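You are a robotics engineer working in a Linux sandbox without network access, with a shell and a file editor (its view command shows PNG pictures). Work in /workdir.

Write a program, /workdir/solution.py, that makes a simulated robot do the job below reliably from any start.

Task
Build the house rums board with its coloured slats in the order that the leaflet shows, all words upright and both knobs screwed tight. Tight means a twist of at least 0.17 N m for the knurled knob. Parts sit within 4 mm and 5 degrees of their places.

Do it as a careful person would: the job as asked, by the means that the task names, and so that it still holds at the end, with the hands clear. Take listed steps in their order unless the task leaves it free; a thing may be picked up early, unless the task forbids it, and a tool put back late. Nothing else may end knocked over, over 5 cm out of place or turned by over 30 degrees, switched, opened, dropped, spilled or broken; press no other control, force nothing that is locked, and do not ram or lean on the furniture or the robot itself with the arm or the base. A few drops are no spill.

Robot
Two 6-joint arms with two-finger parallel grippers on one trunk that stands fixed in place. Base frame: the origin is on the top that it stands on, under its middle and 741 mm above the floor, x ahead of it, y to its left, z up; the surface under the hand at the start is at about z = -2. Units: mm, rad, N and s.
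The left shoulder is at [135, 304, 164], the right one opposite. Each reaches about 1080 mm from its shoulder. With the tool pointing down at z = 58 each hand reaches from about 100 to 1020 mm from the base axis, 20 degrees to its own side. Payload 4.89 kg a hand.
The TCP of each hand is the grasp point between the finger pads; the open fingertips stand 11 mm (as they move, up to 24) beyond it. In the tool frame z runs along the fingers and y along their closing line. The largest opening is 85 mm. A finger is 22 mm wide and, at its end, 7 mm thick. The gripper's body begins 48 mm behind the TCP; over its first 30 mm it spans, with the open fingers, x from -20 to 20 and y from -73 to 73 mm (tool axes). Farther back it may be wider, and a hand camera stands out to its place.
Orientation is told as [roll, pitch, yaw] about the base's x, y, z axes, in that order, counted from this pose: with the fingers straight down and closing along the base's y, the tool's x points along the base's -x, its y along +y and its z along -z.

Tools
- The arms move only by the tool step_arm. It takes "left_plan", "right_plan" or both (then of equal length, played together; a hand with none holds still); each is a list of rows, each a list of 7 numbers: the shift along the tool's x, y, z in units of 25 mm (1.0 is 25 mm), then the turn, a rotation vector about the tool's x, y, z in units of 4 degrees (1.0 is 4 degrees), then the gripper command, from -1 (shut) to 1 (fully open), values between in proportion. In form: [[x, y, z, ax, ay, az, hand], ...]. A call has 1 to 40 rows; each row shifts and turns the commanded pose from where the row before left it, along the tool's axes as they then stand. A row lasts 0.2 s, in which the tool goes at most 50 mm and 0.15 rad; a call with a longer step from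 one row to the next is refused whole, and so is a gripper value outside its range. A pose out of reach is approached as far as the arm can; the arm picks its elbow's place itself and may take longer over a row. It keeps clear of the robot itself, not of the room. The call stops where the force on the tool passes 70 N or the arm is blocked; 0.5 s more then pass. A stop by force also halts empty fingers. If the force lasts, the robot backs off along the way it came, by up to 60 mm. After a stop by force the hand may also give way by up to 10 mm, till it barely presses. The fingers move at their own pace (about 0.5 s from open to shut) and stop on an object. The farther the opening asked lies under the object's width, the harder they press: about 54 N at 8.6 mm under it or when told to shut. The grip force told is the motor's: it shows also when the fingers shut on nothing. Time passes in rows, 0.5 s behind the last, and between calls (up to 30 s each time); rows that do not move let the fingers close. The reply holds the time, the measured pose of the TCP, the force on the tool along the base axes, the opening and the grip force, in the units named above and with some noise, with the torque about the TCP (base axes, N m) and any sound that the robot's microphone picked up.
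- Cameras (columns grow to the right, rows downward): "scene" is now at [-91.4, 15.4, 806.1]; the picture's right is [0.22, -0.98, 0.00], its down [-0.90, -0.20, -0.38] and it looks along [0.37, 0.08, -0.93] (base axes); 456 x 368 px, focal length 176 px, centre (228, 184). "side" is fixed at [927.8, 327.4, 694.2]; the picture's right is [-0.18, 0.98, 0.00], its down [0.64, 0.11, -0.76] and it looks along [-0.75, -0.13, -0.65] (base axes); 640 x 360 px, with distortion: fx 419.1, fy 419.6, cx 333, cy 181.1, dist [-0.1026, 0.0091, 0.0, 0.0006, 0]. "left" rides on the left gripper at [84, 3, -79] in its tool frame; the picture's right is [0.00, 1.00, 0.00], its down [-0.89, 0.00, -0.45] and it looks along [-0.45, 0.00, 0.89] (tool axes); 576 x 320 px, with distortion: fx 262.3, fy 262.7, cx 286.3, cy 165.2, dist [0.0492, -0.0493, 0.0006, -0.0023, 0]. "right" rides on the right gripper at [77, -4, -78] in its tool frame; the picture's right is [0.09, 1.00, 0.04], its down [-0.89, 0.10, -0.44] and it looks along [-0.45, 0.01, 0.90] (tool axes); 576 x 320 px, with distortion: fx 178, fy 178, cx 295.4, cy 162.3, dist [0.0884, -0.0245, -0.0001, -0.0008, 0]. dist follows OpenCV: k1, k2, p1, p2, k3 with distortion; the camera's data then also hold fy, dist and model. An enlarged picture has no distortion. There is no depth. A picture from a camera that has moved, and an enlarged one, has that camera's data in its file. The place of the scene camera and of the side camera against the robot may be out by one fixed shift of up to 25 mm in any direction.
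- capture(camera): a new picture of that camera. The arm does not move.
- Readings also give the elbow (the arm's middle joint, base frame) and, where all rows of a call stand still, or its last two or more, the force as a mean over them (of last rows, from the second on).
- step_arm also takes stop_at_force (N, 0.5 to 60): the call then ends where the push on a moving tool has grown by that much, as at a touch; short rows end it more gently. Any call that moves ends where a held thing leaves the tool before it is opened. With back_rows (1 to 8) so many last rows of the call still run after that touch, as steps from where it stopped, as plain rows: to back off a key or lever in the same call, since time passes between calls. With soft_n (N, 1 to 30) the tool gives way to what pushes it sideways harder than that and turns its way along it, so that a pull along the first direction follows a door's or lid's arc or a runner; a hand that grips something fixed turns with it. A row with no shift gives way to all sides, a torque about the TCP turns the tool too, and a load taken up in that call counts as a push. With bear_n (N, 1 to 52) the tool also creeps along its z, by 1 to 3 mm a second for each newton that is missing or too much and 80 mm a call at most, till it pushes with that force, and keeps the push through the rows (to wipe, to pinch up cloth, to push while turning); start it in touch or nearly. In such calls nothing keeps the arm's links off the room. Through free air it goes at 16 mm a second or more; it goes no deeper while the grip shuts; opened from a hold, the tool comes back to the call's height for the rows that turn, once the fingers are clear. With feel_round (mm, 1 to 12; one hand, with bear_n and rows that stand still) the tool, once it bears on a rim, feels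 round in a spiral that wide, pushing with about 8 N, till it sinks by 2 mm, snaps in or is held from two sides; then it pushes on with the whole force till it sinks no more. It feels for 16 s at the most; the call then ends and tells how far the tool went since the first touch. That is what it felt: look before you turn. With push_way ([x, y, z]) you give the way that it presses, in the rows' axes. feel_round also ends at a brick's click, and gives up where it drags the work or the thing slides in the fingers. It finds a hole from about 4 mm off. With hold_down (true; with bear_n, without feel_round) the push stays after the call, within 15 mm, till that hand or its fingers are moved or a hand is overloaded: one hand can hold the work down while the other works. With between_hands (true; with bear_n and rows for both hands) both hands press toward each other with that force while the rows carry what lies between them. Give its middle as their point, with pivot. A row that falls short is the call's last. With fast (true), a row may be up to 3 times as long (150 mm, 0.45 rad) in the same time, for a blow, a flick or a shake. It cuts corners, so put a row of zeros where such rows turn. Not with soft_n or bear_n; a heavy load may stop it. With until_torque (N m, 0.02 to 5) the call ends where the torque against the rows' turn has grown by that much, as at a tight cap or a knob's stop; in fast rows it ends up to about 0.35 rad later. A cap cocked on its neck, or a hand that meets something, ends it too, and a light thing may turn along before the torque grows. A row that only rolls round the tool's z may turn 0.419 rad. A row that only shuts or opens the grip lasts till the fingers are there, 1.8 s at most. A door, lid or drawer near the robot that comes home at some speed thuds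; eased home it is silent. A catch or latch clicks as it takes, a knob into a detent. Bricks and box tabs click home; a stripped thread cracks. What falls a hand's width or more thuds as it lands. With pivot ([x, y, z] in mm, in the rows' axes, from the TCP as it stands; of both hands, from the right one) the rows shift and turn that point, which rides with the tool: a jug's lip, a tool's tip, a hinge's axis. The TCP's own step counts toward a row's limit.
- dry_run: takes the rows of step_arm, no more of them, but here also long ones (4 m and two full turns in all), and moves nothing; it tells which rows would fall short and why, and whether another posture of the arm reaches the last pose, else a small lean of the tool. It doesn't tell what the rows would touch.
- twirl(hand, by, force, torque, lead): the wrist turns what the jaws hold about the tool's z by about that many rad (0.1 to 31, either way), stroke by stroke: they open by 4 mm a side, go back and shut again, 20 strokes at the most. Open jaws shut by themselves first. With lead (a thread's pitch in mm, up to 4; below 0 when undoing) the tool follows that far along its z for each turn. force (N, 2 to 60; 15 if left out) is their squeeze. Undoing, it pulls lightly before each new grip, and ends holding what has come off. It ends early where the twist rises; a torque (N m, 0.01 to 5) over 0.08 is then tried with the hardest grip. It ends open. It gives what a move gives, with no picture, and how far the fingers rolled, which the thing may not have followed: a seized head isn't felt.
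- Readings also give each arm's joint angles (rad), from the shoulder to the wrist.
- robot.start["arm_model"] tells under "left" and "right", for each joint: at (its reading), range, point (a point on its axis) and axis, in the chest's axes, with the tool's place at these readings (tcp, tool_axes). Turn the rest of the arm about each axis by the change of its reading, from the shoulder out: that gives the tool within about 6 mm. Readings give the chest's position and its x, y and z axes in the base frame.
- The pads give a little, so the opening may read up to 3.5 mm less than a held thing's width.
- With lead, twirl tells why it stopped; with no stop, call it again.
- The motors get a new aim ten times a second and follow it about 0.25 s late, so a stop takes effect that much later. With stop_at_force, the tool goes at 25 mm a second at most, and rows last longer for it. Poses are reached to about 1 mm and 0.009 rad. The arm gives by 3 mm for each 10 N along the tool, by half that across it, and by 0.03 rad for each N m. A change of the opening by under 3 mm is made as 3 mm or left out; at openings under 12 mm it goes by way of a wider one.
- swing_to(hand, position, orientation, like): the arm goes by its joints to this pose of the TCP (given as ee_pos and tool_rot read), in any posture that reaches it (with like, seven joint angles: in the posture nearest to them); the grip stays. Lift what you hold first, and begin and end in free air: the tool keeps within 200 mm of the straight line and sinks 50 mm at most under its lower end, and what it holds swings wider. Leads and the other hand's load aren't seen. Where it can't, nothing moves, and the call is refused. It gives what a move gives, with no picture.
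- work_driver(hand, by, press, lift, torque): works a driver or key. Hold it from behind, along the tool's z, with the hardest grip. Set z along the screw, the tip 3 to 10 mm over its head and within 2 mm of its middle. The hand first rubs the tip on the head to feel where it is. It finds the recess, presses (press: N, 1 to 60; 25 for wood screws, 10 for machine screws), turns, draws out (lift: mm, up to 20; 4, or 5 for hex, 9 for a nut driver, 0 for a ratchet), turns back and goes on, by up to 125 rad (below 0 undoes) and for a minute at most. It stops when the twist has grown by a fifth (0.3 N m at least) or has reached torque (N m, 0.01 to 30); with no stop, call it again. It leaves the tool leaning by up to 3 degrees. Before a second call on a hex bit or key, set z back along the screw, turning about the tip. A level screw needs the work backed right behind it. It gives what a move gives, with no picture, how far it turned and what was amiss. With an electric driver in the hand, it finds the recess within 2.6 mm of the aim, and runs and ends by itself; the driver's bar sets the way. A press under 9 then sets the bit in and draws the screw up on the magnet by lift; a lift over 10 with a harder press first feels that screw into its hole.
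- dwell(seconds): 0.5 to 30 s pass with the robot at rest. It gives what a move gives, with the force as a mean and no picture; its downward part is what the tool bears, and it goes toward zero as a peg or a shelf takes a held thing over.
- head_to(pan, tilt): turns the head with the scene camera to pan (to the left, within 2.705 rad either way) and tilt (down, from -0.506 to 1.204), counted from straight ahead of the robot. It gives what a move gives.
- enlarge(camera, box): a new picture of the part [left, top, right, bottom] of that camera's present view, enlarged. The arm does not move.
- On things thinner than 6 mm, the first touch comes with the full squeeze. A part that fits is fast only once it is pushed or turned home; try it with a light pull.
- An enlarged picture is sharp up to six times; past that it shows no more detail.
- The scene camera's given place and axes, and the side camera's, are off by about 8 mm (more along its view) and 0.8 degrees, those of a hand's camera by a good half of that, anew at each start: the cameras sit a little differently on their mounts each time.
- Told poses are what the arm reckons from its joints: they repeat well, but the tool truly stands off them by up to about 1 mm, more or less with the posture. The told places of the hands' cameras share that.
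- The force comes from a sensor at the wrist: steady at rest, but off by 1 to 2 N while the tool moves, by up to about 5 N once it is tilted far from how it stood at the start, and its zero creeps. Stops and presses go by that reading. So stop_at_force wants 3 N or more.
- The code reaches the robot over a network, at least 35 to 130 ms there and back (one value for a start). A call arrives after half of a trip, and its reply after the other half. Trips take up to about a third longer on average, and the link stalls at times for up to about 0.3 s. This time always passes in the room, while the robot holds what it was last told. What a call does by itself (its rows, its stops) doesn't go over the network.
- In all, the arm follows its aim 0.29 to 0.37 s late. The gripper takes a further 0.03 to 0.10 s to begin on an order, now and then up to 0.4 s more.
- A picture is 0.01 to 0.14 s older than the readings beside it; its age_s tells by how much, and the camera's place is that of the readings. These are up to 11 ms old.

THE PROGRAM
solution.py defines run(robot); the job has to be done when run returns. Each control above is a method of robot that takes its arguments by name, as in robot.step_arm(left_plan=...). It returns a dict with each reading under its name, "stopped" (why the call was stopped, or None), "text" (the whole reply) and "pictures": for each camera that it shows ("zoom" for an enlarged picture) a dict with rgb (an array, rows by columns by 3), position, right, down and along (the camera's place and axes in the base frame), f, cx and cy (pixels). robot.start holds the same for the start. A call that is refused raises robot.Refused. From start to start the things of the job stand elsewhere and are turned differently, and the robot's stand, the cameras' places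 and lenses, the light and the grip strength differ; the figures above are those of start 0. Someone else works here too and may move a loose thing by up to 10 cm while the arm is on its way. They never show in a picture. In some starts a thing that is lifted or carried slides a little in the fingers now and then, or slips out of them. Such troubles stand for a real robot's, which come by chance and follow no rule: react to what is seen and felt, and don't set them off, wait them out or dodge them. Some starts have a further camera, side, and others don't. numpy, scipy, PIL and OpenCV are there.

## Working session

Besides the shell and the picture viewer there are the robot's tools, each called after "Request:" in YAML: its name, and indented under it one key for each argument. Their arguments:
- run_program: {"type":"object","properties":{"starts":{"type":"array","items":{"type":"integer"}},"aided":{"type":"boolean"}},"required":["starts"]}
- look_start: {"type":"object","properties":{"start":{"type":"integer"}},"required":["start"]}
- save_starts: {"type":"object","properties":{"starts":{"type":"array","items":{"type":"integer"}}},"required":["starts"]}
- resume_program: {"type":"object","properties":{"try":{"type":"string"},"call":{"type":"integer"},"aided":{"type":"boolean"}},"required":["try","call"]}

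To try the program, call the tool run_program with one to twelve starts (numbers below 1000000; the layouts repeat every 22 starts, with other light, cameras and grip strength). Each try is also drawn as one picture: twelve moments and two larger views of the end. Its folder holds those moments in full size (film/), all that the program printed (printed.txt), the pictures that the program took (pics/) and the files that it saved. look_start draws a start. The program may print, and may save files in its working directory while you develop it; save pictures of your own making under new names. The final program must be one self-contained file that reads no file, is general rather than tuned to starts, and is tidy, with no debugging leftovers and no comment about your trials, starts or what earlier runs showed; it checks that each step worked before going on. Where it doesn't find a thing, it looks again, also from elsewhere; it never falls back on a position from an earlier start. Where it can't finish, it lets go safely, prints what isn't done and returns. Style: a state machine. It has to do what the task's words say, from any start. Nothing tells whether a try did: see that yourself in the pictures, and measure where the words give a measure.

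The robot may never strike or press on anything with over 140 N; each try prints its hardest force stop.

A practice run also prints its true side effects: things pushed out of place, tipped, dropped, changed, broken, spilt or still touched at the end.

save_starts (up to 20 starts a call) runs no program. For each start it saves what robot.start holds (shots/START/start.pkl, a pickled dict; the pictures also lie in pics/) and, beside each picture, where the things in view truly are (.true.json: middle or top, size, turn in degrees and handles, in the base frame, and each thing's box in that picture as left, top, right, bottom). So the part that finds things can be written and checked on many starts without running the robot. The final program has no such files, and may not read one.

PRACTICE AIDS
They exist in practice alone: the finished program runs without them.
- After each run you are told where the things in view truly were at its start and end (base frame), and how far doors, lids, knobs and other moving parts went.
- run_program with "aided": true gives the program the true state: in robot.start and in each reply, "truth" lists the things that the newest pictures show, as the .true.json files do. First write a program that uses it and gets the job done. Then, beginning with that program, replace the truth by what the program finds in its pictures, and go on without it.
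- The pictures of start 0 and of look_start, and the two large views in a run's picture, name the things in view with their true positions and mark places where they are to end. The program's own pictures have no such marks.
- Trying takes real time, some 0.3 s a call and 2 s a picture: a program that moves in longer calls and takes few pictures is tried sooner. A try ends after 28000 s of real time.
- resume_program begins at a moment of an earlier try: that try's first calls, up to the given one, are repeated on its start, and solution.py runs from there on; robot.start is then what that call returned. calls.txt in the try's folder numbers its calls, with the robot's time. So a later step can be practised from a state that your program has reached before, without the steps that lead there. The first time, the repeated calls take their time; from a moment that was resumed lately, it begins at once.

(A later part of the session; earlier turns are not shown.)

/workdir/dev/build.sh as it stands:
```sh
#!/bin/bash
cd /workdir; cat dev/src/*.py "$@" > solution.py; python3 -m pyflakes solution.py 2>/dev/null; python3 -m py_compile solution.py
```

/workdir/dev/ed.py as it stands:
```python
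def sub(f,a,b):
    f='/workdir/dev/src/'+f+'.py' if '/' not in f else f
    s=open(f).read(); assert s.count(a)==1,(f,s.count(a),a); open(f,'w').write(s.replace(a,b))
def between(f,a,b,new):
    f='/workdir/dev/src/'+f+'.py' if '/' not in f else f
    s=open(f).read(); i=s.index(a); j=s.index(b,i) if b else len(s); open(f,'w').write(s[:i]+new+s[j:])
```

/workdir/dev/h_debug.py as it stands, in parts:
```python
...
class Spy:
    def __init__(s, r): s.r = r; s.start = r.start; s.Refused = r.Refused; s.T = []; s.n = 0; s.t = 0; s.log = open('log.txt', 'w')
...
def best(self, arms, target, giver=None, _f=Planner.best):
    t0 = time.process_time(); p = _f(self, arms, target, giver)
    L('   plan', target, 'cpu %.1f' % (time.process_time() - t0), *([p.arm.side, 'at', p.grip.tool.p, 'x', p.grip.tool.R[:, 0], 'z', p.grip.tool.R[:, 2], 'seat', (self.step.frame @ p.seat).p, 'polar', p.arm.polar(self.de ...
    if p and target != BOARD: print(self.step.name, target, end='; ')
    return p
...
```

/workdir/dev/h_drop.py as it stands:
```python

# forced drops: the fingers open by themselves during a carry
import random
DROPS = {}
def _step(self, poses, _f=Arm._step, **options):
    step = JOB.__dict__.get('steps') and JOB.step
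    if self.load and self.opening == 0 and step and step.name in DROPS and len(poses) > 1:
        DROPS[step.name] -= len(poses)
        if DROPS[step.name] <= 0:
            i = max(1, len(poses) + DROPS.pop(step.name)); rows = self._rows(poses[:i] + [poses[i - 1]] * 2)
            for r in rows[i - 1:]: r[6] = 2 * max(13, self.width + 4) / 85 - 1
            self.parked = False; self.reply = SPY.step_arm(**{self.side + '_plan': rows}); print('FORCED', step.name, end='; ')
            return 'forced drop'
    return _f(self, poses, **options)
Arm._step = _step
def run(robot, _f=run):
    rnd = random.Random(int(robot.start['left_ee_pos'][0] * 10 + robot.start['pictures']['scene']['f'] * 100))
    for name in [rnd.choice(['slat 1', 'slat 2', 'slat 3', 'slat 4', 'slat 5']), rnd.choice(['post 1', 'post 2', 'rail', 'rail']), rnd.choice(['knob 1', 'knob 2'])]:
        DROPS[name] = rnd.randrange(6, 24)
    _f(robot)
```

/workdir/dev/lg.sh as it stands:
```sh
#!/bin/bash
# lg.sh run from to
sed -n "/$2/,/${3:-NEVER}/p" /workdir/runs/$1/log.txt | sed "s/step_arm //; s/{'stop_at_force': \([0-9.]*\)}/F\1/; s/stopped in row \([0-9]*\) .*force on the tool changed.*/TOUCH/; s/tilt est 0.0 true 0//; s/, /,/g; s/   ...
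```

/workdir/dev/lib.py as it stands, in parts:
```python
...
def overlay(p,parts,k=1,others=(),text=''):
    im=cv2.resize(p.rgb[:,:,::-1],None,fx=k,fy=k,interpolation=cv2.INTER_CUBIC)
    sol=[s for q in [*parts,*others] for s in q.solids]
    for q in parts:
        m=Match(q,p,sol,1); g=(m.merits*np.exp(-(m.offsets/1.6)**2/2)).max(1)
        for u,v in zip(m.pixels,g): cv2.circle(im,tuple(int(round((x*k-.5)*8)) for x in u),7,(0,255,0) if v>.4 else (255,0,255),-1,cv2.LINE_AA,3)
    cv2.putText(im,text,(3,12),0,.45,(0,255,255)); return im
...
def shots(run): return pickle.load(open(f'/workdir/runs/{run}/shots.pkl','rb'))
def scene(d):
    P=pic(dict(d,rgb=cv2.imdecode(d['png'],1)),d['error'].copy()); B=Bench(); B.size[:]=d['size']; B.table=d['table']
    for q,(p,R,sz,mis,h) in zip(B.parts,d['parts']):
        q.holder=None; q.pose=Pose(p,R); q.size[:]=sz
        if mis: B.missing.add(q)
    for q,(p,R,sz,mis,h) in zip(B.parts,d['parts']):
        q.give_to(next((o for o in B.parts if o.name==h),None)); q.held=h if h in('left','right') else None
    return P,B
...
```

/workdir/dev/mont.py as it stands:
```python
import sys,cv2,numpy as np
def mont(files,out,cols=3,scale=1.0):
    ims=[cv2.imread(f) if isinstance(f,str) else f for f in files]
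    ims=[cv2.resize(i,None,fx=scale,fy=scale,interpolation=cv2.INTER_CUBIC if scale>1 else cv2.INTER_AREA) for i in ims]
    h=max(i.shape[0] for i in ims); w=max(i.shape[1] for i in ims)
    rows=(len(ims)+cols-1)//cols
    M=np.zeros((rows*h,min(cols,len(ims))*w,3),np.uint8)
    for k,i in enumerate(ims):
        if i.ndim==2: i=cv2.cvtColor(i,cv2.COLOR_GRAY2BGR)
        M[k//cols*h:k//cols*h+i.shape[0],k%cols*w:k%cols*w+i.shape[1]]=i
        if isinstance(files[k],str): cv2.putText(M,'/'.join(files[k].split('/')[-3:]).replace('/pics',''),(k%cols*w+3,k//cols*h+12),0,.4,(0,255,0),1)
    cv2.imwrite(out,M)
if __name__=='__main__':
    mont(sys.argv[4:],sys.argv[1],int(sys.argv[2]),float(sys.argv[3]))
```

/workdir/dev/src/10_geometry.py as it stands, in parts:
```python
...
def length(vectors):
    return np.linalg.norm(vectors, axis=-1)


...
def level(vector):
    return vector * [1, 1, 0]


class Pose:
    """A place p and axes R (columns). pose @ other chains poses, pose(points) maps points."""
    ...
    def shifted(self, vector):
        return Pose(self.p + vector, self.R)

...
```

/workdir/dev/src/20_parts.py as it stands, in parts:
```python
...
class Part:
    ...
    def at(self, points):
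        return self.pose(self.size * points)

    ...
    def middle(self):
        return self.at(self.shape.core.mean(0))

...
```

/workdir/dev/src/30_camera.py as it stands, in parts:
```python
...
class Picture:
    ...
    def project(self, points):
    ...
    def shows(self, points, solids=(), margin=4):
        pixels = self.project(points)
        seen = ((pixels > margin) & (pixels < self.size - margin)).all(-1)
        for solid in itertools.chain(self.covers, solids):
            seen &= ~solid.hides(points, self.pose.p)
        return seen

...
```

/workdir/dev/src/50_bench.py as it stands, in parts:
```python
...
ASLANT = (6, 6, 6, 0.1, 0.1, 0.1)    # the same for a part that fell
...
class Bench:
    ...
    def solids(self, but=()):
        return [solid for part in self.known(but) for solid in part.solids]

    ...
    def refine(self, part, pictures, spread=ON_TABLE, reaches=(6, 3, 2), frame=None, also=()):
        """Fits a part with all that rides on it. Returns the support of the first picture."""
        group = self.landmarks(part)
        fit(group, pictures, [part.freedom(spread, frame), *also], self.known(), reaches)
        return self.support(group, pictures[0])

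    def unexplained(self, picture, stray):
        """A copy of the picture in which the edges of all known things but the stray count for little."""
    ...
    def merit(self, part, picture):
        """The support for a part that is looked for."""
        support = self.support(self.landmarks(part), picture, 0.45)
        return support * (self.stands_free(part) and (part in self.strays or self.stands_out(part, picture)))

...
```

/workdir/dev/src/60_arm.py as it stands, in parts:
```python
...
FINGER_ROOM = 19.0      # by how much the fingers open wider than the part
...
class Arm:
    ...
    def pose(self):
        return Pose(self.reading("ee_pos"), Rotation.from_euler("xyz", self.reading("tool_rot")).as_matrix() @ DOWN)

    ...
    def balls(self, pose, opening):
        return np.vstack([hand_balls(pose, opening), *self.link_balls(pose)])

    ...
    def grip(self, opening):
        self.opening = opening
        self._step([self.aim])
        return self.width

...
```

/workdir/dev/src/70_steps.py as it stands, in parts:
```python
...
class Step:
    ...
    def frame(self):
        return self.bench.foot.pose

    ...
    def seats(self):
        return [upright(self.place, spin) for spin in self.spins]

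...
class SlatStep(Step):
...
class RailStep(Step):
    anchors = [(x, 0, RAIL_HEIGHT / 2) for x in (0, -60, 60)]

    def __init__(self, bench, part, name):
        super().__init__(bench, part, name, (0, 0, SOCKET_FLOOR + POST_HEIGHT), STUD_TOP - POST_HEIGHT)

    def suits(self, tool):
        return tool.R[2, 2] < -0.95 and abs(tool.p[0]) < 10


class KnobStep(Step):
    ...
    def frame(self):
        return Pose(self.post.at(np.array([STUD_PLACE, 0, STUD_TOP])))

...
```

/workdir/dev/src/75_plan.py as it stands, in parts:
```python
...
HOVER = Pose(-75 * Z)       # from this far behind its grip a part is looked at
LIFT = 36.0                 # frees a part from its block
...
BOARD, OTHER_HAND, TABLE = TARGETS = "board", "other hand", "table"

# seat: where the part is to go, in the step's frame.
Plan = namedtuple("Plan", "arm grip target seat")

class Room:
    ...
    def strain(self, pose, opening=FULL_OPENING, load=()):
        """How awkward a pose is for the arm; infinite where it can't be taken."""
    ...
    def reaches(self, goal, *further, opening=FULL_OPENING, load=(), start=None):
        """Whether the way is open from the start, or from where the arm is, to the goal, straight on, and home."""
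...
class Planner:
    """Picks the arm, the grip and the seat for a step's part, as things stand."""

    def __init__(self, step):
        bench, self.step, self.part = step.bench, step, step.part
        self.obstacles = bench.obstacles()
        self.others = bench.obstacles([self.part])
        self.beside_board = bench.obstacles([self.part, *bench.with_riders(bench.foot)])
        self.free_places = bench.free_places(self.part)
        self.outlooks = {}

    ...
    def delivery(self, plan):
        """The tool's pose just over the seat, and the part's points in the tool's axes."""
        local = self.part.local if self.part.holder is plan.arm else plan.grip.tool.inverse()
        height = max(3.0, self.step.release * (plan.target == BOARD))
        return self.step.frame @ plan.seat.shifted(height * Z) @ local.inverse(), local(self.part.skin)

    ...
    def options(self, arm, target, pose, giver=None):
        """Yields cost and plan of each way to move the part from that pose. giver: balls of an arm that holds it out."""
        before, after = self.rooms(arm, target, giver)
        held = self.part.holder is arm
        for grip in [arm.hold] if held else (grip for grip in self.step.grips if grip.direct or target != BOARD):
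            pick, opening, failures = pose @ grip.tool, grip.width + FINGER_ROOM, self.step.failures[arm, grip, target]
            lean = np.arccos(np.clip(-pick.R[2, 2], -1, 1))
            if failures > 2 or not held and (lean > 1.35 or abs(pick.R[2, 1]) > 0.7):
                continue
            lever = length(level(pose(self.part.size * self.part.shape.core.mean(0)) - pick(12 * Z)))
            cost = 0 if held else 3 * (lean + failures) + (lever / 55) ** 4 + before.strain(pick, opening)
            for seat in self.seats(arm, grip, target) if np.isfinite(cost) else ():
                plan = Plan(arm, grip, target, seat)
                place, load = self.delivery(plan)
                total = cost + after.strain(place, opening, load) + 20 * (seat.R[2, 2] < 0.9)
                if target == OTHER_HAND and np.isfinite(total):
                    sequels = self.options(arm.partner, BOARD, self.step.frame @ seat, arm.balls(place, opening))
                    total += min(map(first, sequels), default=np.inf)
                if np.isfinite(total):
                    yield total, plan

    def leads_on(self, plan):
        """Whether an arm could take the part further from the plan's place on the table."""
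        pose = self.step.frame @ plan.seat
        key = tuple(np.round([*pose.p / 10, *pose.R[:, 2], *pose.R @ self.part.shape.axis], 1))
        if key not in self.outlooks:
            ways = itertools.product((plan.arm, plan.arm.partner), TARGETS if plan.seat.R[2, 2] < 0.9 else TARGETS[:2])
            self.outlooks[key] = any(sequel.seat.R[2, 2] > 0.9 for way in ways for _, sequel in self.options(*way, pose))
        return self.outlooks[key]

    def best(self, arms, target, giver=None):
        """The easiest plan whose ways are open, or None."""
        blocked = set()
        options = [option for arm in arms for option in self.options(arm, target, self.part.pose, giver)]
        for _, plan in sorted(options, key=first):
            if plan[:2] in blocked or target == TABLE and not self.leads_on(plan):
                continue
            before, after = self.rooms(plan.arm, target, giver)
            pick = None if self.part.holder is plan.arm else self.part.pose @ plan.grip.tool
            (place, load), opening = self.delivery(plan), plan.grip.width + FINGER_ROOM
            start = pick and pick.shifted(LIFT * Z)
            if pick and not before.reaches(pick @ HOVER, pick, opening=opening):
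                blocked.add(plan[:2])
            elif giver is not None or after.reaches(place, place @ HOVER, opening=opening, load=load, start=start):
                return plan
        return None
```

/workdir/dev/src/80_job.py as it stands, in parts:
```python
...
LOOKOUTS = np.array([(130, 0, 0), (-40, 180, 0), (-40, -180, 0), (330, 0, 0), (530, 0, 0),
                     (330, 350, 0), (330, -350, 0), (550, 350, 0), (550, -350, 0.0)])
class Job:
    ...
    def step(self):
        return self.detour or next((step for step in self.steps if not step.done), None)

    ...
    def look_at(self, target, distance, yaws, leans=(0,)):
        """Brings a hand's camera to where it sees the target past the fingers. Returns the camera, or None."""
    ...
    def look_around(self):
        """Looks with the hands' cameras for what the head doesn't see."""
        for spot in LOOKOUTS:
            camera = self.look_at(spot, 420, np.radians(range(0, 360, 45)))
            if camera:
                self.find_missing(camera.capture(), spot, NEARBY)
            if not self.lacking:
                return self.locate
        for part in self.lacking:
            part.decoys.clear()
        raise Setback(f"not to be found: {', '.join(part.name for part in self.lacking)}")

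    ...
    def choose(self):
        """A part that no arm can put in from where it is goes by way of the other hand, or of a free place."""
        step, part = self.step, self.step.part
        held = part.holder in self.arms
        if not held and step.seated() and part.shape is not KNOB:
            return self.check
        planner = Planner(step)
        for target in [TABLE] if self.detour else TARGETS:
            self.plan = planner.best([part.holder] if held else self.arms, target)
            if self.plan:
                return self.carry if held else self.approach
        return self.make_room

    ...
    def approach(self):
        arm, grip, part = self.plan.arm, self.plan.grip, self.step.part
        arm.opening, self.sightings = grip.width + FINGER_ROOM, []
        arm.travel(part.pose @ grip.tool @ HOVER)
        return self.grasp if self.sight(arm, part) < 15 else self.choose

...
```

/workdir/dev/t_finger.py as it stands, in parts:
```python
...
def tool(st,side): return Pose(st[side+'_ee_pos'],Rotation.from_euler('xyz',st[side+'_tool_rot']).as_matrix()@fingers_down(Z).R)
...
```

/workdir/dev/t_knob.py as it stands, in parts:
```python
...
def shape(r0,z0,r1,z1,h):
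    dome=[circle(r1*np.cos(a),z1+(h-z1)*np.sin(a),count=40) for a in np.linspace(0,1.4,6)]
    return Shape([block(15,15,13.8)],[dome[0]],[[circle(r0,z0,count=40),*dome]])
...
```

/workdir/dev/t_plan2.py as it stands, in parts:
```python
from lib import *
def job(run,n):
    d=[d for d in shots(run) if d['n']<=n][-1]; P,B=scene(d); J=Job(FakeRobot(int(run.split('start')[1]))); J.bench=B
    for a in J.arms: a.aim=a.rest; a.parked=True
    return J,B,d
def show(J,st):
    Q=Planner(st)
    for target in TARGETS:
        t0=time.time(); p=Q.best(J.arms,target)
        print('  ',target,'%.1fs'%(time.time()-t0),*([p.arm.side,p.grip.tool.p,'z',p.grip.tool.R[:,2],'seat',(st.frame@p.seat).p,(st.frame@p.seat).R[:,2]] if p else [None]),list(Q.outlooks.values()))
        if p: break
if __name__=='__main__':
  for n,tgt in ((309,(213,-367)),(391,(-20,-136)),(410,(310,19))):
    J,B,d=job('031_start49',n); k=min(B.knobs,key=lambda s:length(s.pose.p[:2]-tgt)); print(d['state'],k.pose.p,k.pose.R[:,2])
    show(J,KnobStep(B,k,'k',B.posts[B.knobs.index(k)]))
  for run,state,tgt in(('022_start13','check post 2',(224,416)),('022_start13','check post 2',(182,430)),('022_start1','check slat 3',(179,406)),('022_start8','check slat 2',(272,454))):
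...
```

View /workdir/dev/m.png

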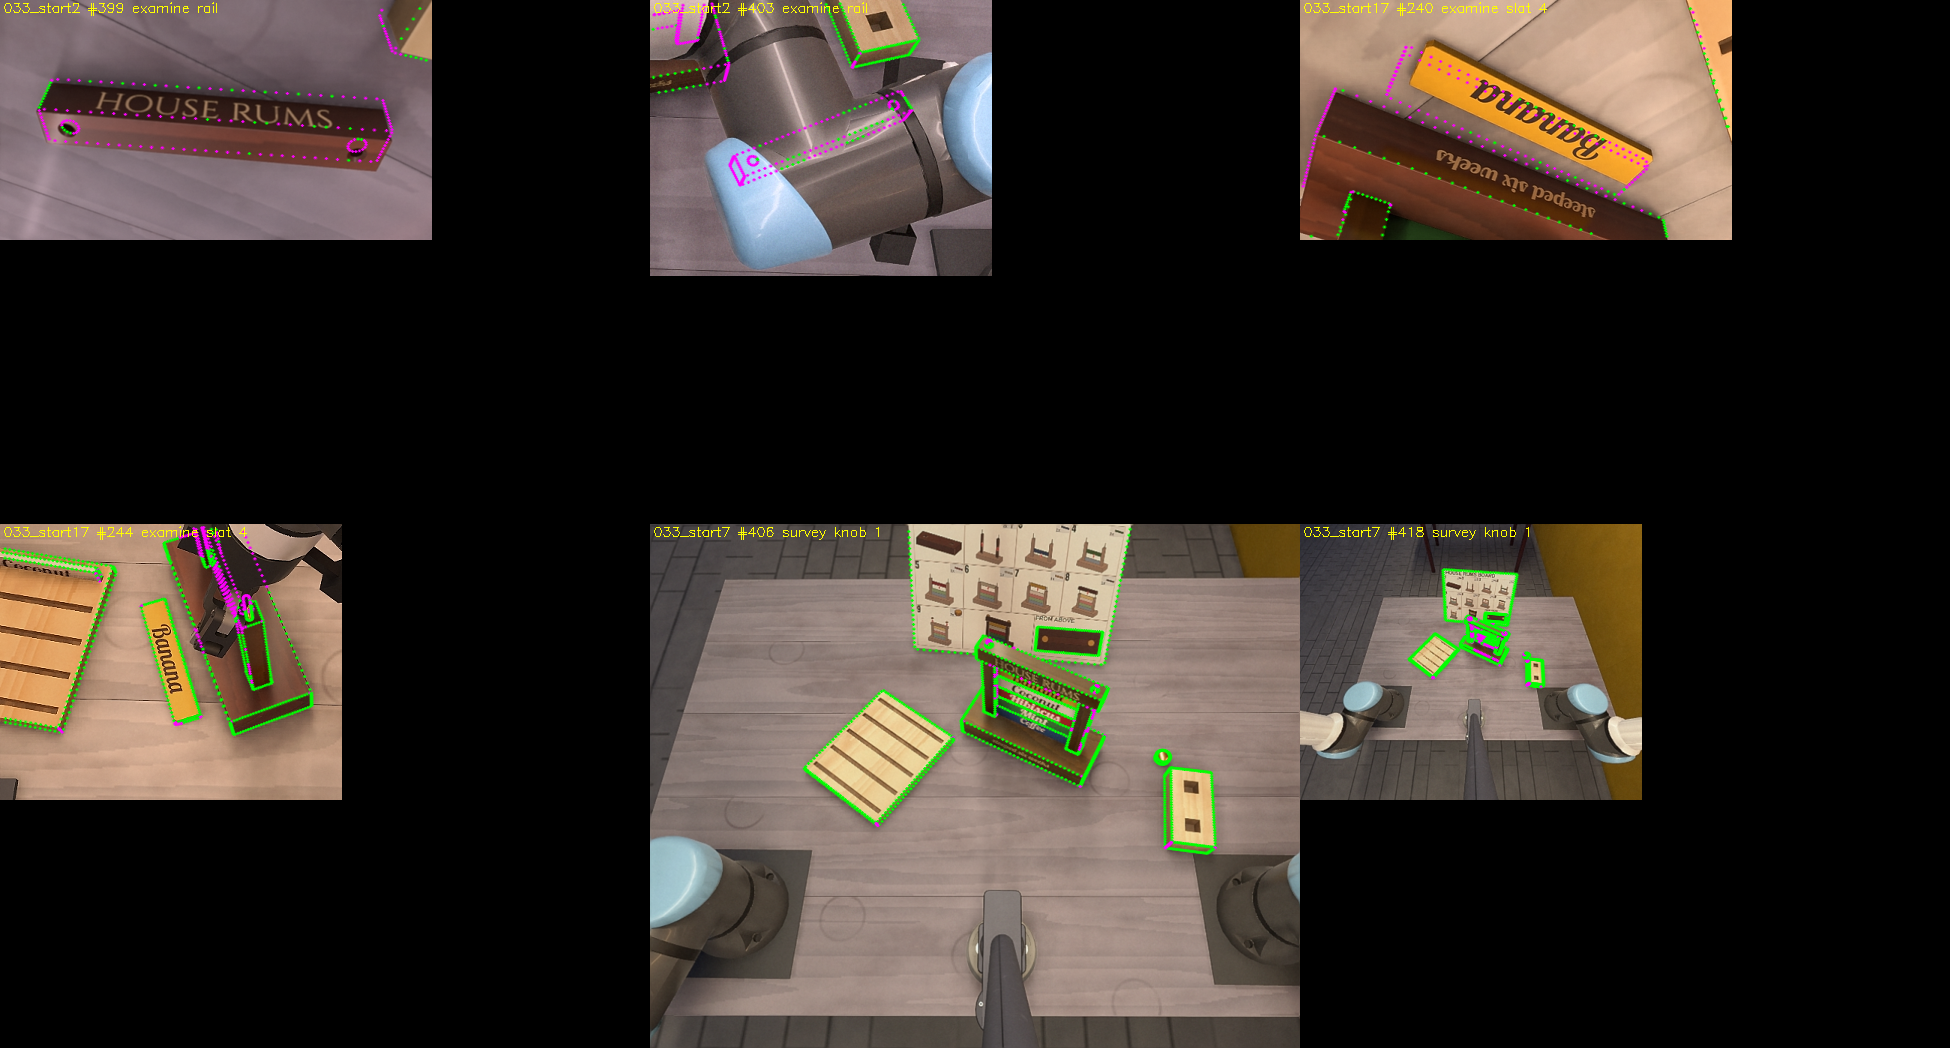

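```bash
cd /workdir/dev && cat > t_la.py <<'E'
from lib import *
S=[d for d in shots('033_start7') if d['state'].startswith('look_around')][:9]; ims=[]; c=np.array([386,-105,48.])
for d in S:
    P,B=scene(d); u=P.project(c); vis=P.shows(c[None],B.solids())[0]
    k=[q for q in B.knobs if q in B.missing][0]; B.strays.add(k); k.pose=Pose(c-9.4*Z)
    if vis:
        v=B.unexplained(P,k); B.refine(k,[v],ASLANT); print(d['n'],P.pose.p.round(),u.round(),round(B.merit(k,v),2))
        im=overlay(P,[k],4); x,y=(4*u).astype(int); im=cv2.copyMakeBorder(im,100,100,100,100,0); ims.append(im[y:y+200,x:x+200])
mont(ims,'m.png',5,1)
E
python3 t_la.py; W=120 bash lg.sh 033_start7 "DROP knob" "not to be found" | grep "find knob\|identify\|^==" | cut -c1-60 | paste -sd' ' | cut -c1-1500
```

```text
== survey knob 1 call 400 t 683  find knob 0.00 moved [0. 0. 0.] [0. 0. 0.] ERR [-25.1 -0.1  == locate knob 1 call 406 t 688 == look_around knob 1 call 406 t 688  find knob 1.00 moved [-194.6 251.8 -244.6] [1.7 1.2 -29.9]  == locate knob 1 call 409 t 694 == examine knob 1 call 409 t 694  identify knob 0.00 moved [-3.8 38.9 -10.9] [-2.5 81.4 -3.3] == survey knob 1 call 416 t 705  find knob 0.00 moved [0. 0. 0.] [0. 0. 0.] ERR [0.4 145.9 - == locate knob 1 call 422 t 716 == look_around knob 1 call 422 t 716  find knob 0.00 moved [0. 0. 0.] [0. 0. 0.] ERR [0.4 145.9 -  find knob 1.00 moved [-30.8 303.7 -196.1] [1.3 -84.3 1.5] E == locate knob 1 call 429 t 731 == examine knob 1 call 429 t 731  identify knob 0.00 moved [28.1 -54.6 67.9] [-49.6 8.3 15.6] == survey knob 1 call 437 t 750  find knob 0.00 moved [0. 0. 0.] [0. 0. 0.] ERR [-406.6 364. == locate knob 1 call 443 t 760 == look_around knob 1 call 443 t 760  find knob 0.00 moved [0. 0. 0.] [0. 0. 0.] ERR [-406.6 364.  find knob 0.00 moved [0.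 0. 0.] [0. 0. 0.] ERR [-406.6 364.  find knob 0.00 moved [0. 0. 0.] [0. 0. 0.] ERR [-406.6 364.  find knob 0.00 moved [0. 0. 0.] [0. 0. 0.] ERR [-406.6 364.  find knob 0.00 moved [0. 0. 0.] [0. 0. 0.] ERR [-406.6 364.  find knob 0.00 moved [0. 0. 0.] [0. 0. 0.] ERR [-406.6 364.  find knob 0.00 moved [0. 0. 0.] [0. 0. 0.] ERR [-406.6 364.  find knob 0.00 moved [0. 0. 0.] [0. 0. 0.] ERR [-406.6 364.  find knob 0.00 moved [0. 0. 0.] [0. 0. 0.] ERR [-406.6 364.Traceback (most recent call last):
  File "/workdir/dev/t_la.py", line 9, in <module>
    mont(ims,'m.png',5,1)
    ~~~~^^^^^^^^^^^^^^^^^
  File "/workdir/dev/mont.py", line 5, in mont
    h=max(i.shape[0] for i in ims); w=max(i.shape[1] for i in ims)
ValueError: max() iterable argument is empty
```

View /workdir/dev/m.png

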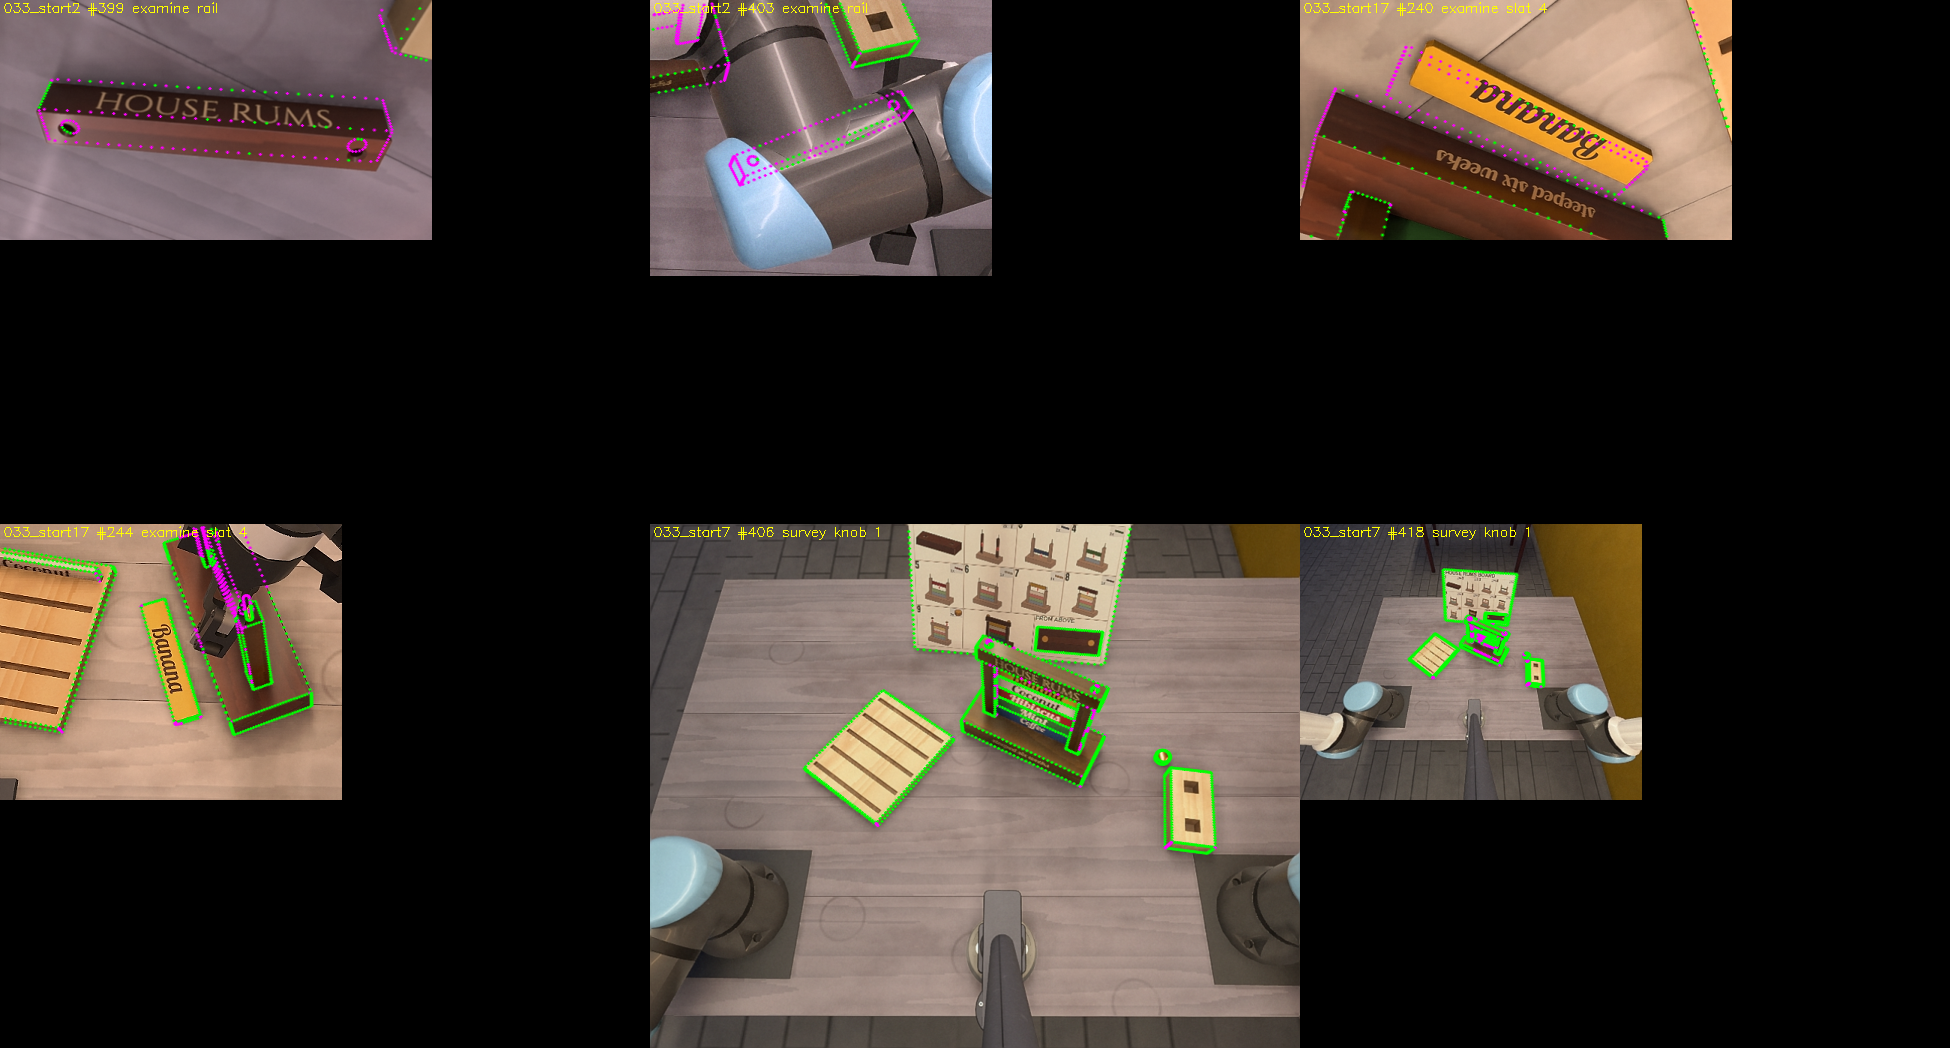

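```bash
cd /workdir/dev && cat > e1.py <<'E'
from ed import *
sub('70_steps','for x in (0, -60, 60)]','for x in (0, -60, 60, -84, 84)]')
sub('75_plan','''# seat: where the part is to go, in the step's frame.
Plan = namedtuple("Plan", "arm grip target seat")''','''# seat: where the part is to go, in the step's frame. opening: of the fingers, as they come to the part.
Plan = namedtuple("Plan", "arm grip target seat opening")''')
sub('75_plan','''    def __init__(self, step):
        bench, self.step, self.part = step.bench, step, step.part
''','''    def __init__(self, step, finger_room=FINGER_ROOM):
        bench, self.step, self.part, self.finger_room = step.bench, step, step.part, finger_room
''')
between('75_plan','            pick, opening, failures = pose @ grip.tool','    def leads_on','''            pick, failures = pose @ grip.tool, self.step.failures[arm, grip, target]
            opening, parting = grip.width + self.finger_room, grip.width + FINGER_ROOM
            lean = np.arccos(np.clip(-pick.R[2, 2], -1, 1))
            if failures > 2 or not held and (lean > 1.35 or abs(pick.R[2, 1]) > 0.7):
                continue
            lever = length(level(pose(self.part.size * self.part.shape.core.mean(0)) - pick(12 * Z)))
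            cost = 0 if held else 3 * (lean + failures) + (lever / 55) ** 4 + before.strain(pick, opening)
            for seat in self.seats(arm, grip, target) if np.isfinite(cost) else ():
                plan = Plan(arm, grip, target, seat, opening)
                place, load = self.delivery(plan)
                total = cost + after.strain(place, parting, load) + 20 * (seat.R[2, 2] < 0.9)
                if target == OTHER_HAND and np.isfinite(total):
                    sequels = self.options(arm.partner, BOARD, self.step.frame @ seat, arm.balls(place, parting))
                    total += min(map(first, sequels), default=np.inf)
                if np.isfinite(total):
                    yield total, plan

''')
between('75_plan','            (place, load), opening = self.delivery(plan)','''                return plan
        return None''','''            (place, load), parting = self.delivery(plan), plan.grip.width + FINGER_ROOM
            start = pick and pick.shifted(LIFT * Z)
            if pick and not before.reaches(pick @ HOVER, pick, opening=plan.opening):
                blocked.add(plan[:2])
            elif giver is not None or after.reaches(place, place @ HOVER, opening=parting, load=load, start=start):
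''')
sub('80_job','''        planner = Planner(step)
        for target in [TABLE] if self.detour else TARGETS:
            self.plan = planner.best([part.holder] if held else self.arms, target)
''','''        for finger_room, target in itertools.product((FINGER_ROOM, 9), [TABLE] if self.detour else TARGETS):
            self.plan = Planner(step, finger_room).best([part.holder] if held else self.arms, target)
''')
sub('80_job','arm.opening, self.sightings = grip.width + FINGER_ROOM, []','arm.opening, self.sightings = self.plan.opening, []')
sub('80_job','''        for spot in LOOKOUTS:
            camera = self.look_at(spot, 420, np.radians(range(0, 360, 45)))
''','''        foot, spread = self.bench.foot, np.radians((0, -40, 40, -80, 80))
        beside = [(foot.at(-side * 70 * Y), 340, foot.pose.yaw + side * np.pi / 2 + spread) for side in (-1, 1)]
        around = [(spot, 420, np.radians(range(0, 360, 60)) + self.setbacks) for spot in LOOKOUTS]
        for spot, distance, yaws in around if foot in self.bench.missing else beside + around:
            camera = self.look_at(spot, distance, yaws)
''')
E
python3 e1.py && bash build.sh dev/h_debug.py dev/h_drop.py; cat > t_plan3.py <<'E'
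from t_plan2 import *
def show(J,st):
    for room,target in itertools.product((19,9),TARGETS):
        Q=Planner(st,room); t0=time.time(); p=Q.best(J.arms,target)
        print('  ',room,target,'%.1fs'%(time.time()-t0),*([p.arm.side,p.grip.tool.p,'z',p.grip.tool.R[:,2],'seat',(st.frame@p.seat).p,(st.frame@p.seat).R[:,2]] if p else [None]),sum(Q.outlooks.values()),len(Q.outlooks))
        if p: break
if __name__=='__main__':
    J,B,d=job('033_start2',408); print(B.rail.pose.p,B.rail.pose.R[:,2]); show(J,RailStep(B,B.rail,'r'))
    J,B,d=job('033_start17',250); k=min(B.slats,key=lambda s:s.middle[2]); print(k.middle,k.pose.R[:,2]); show(J,SlatStep(B,k,'r',3))
    J,B,d=job('033_start7',406); k=[q for q in B.knobs if q in B.missing][0]; B.missing.clear(); k.pose=Pose((386,-105,38.5)); show(J,KnobStep(B,k,'k',B.posts[0]))
E
python3 t_plan3.py
```

```text
[ 263.24 -215.48   22.88] [-0. -0. -1.]
   19 board 0.0s None 0 0
   19 other hand 0.6s right [94.18  0.    5.2 ] z [-0.87  0.    0.5 ] seat [450.    80.   415.39] [0. 0. 1.] 0 0
[299.36 174.25  -3.51] [ 0.33 -0.94 -0.  ]
   19 board 0.0s None 0 0
   19 other hand 0.1s None 0 0
   19 table 0.0s None 0 0
   9 board 0.0s None 0 0
   9 other hand 0.0s None 0 0
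   9 table 0.0s None 0 0
   19 board 0.0s None 0 0
   19 other hand 0.2s None 0 0
   19 table 1.5s right [10.25 -5.92 28.78] z [-0.43  0.25 -0.87] seat [200.    40.    -1.68] [0. 0. 1.] 3 3
```

```bash
cd /workdir/dev && cat > e1.py <<'E'
from ed import *
between('60_arm','    finger = [(-6, 4, 19 - back, 5)','    balls += [(0, y, -68, 21)','''    finger = [(6, 4, 19, 5), (5, 7, -4, 10), (7, 21, -30, 11), (11, 7, -26, 11)]
    balls = [(edge * x, side * (opening / 2 + y), z - back, r) for x, y, z, r in finger for edge in (-1, 1) for side in (-1, 1)]
    balls += [(0, side * (opening / 4 + 38), -50, 15) for side in (-1, 1)]
''')
E
python3 e1.py && python3 t_plan3.py | grep -v None
```

```text
[ 263.24 -215.48   22.88] [-0. -0. -1.]
   19 other hand 0.6s right [94.18  0.    5.2 ] z [-0.87  0.    0.5 ] seat [450.    80.   415.39] [0. 0. 1.] 0 0
[299.36 174.25  -3.51] [ 0.33 -0.94 -0.  ]
   9 other hand 0.9s left [-43.51  21.82  14.16] z [ 0. -1.  0.] seat [450.   -80.   415.84] [0. 0. 1.] 0 0
   19 table 1.4s right [10.25 -5.92 28.78] z [-0.43  0.25 -0.87] seat [200.    40.    -1.68] [0. 0. 1.] 2 2
```

```bash
cd /workdir; bash dev/build.sh dev/h_debug.py dev/h_drop.py
```

```text
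(no output)
```

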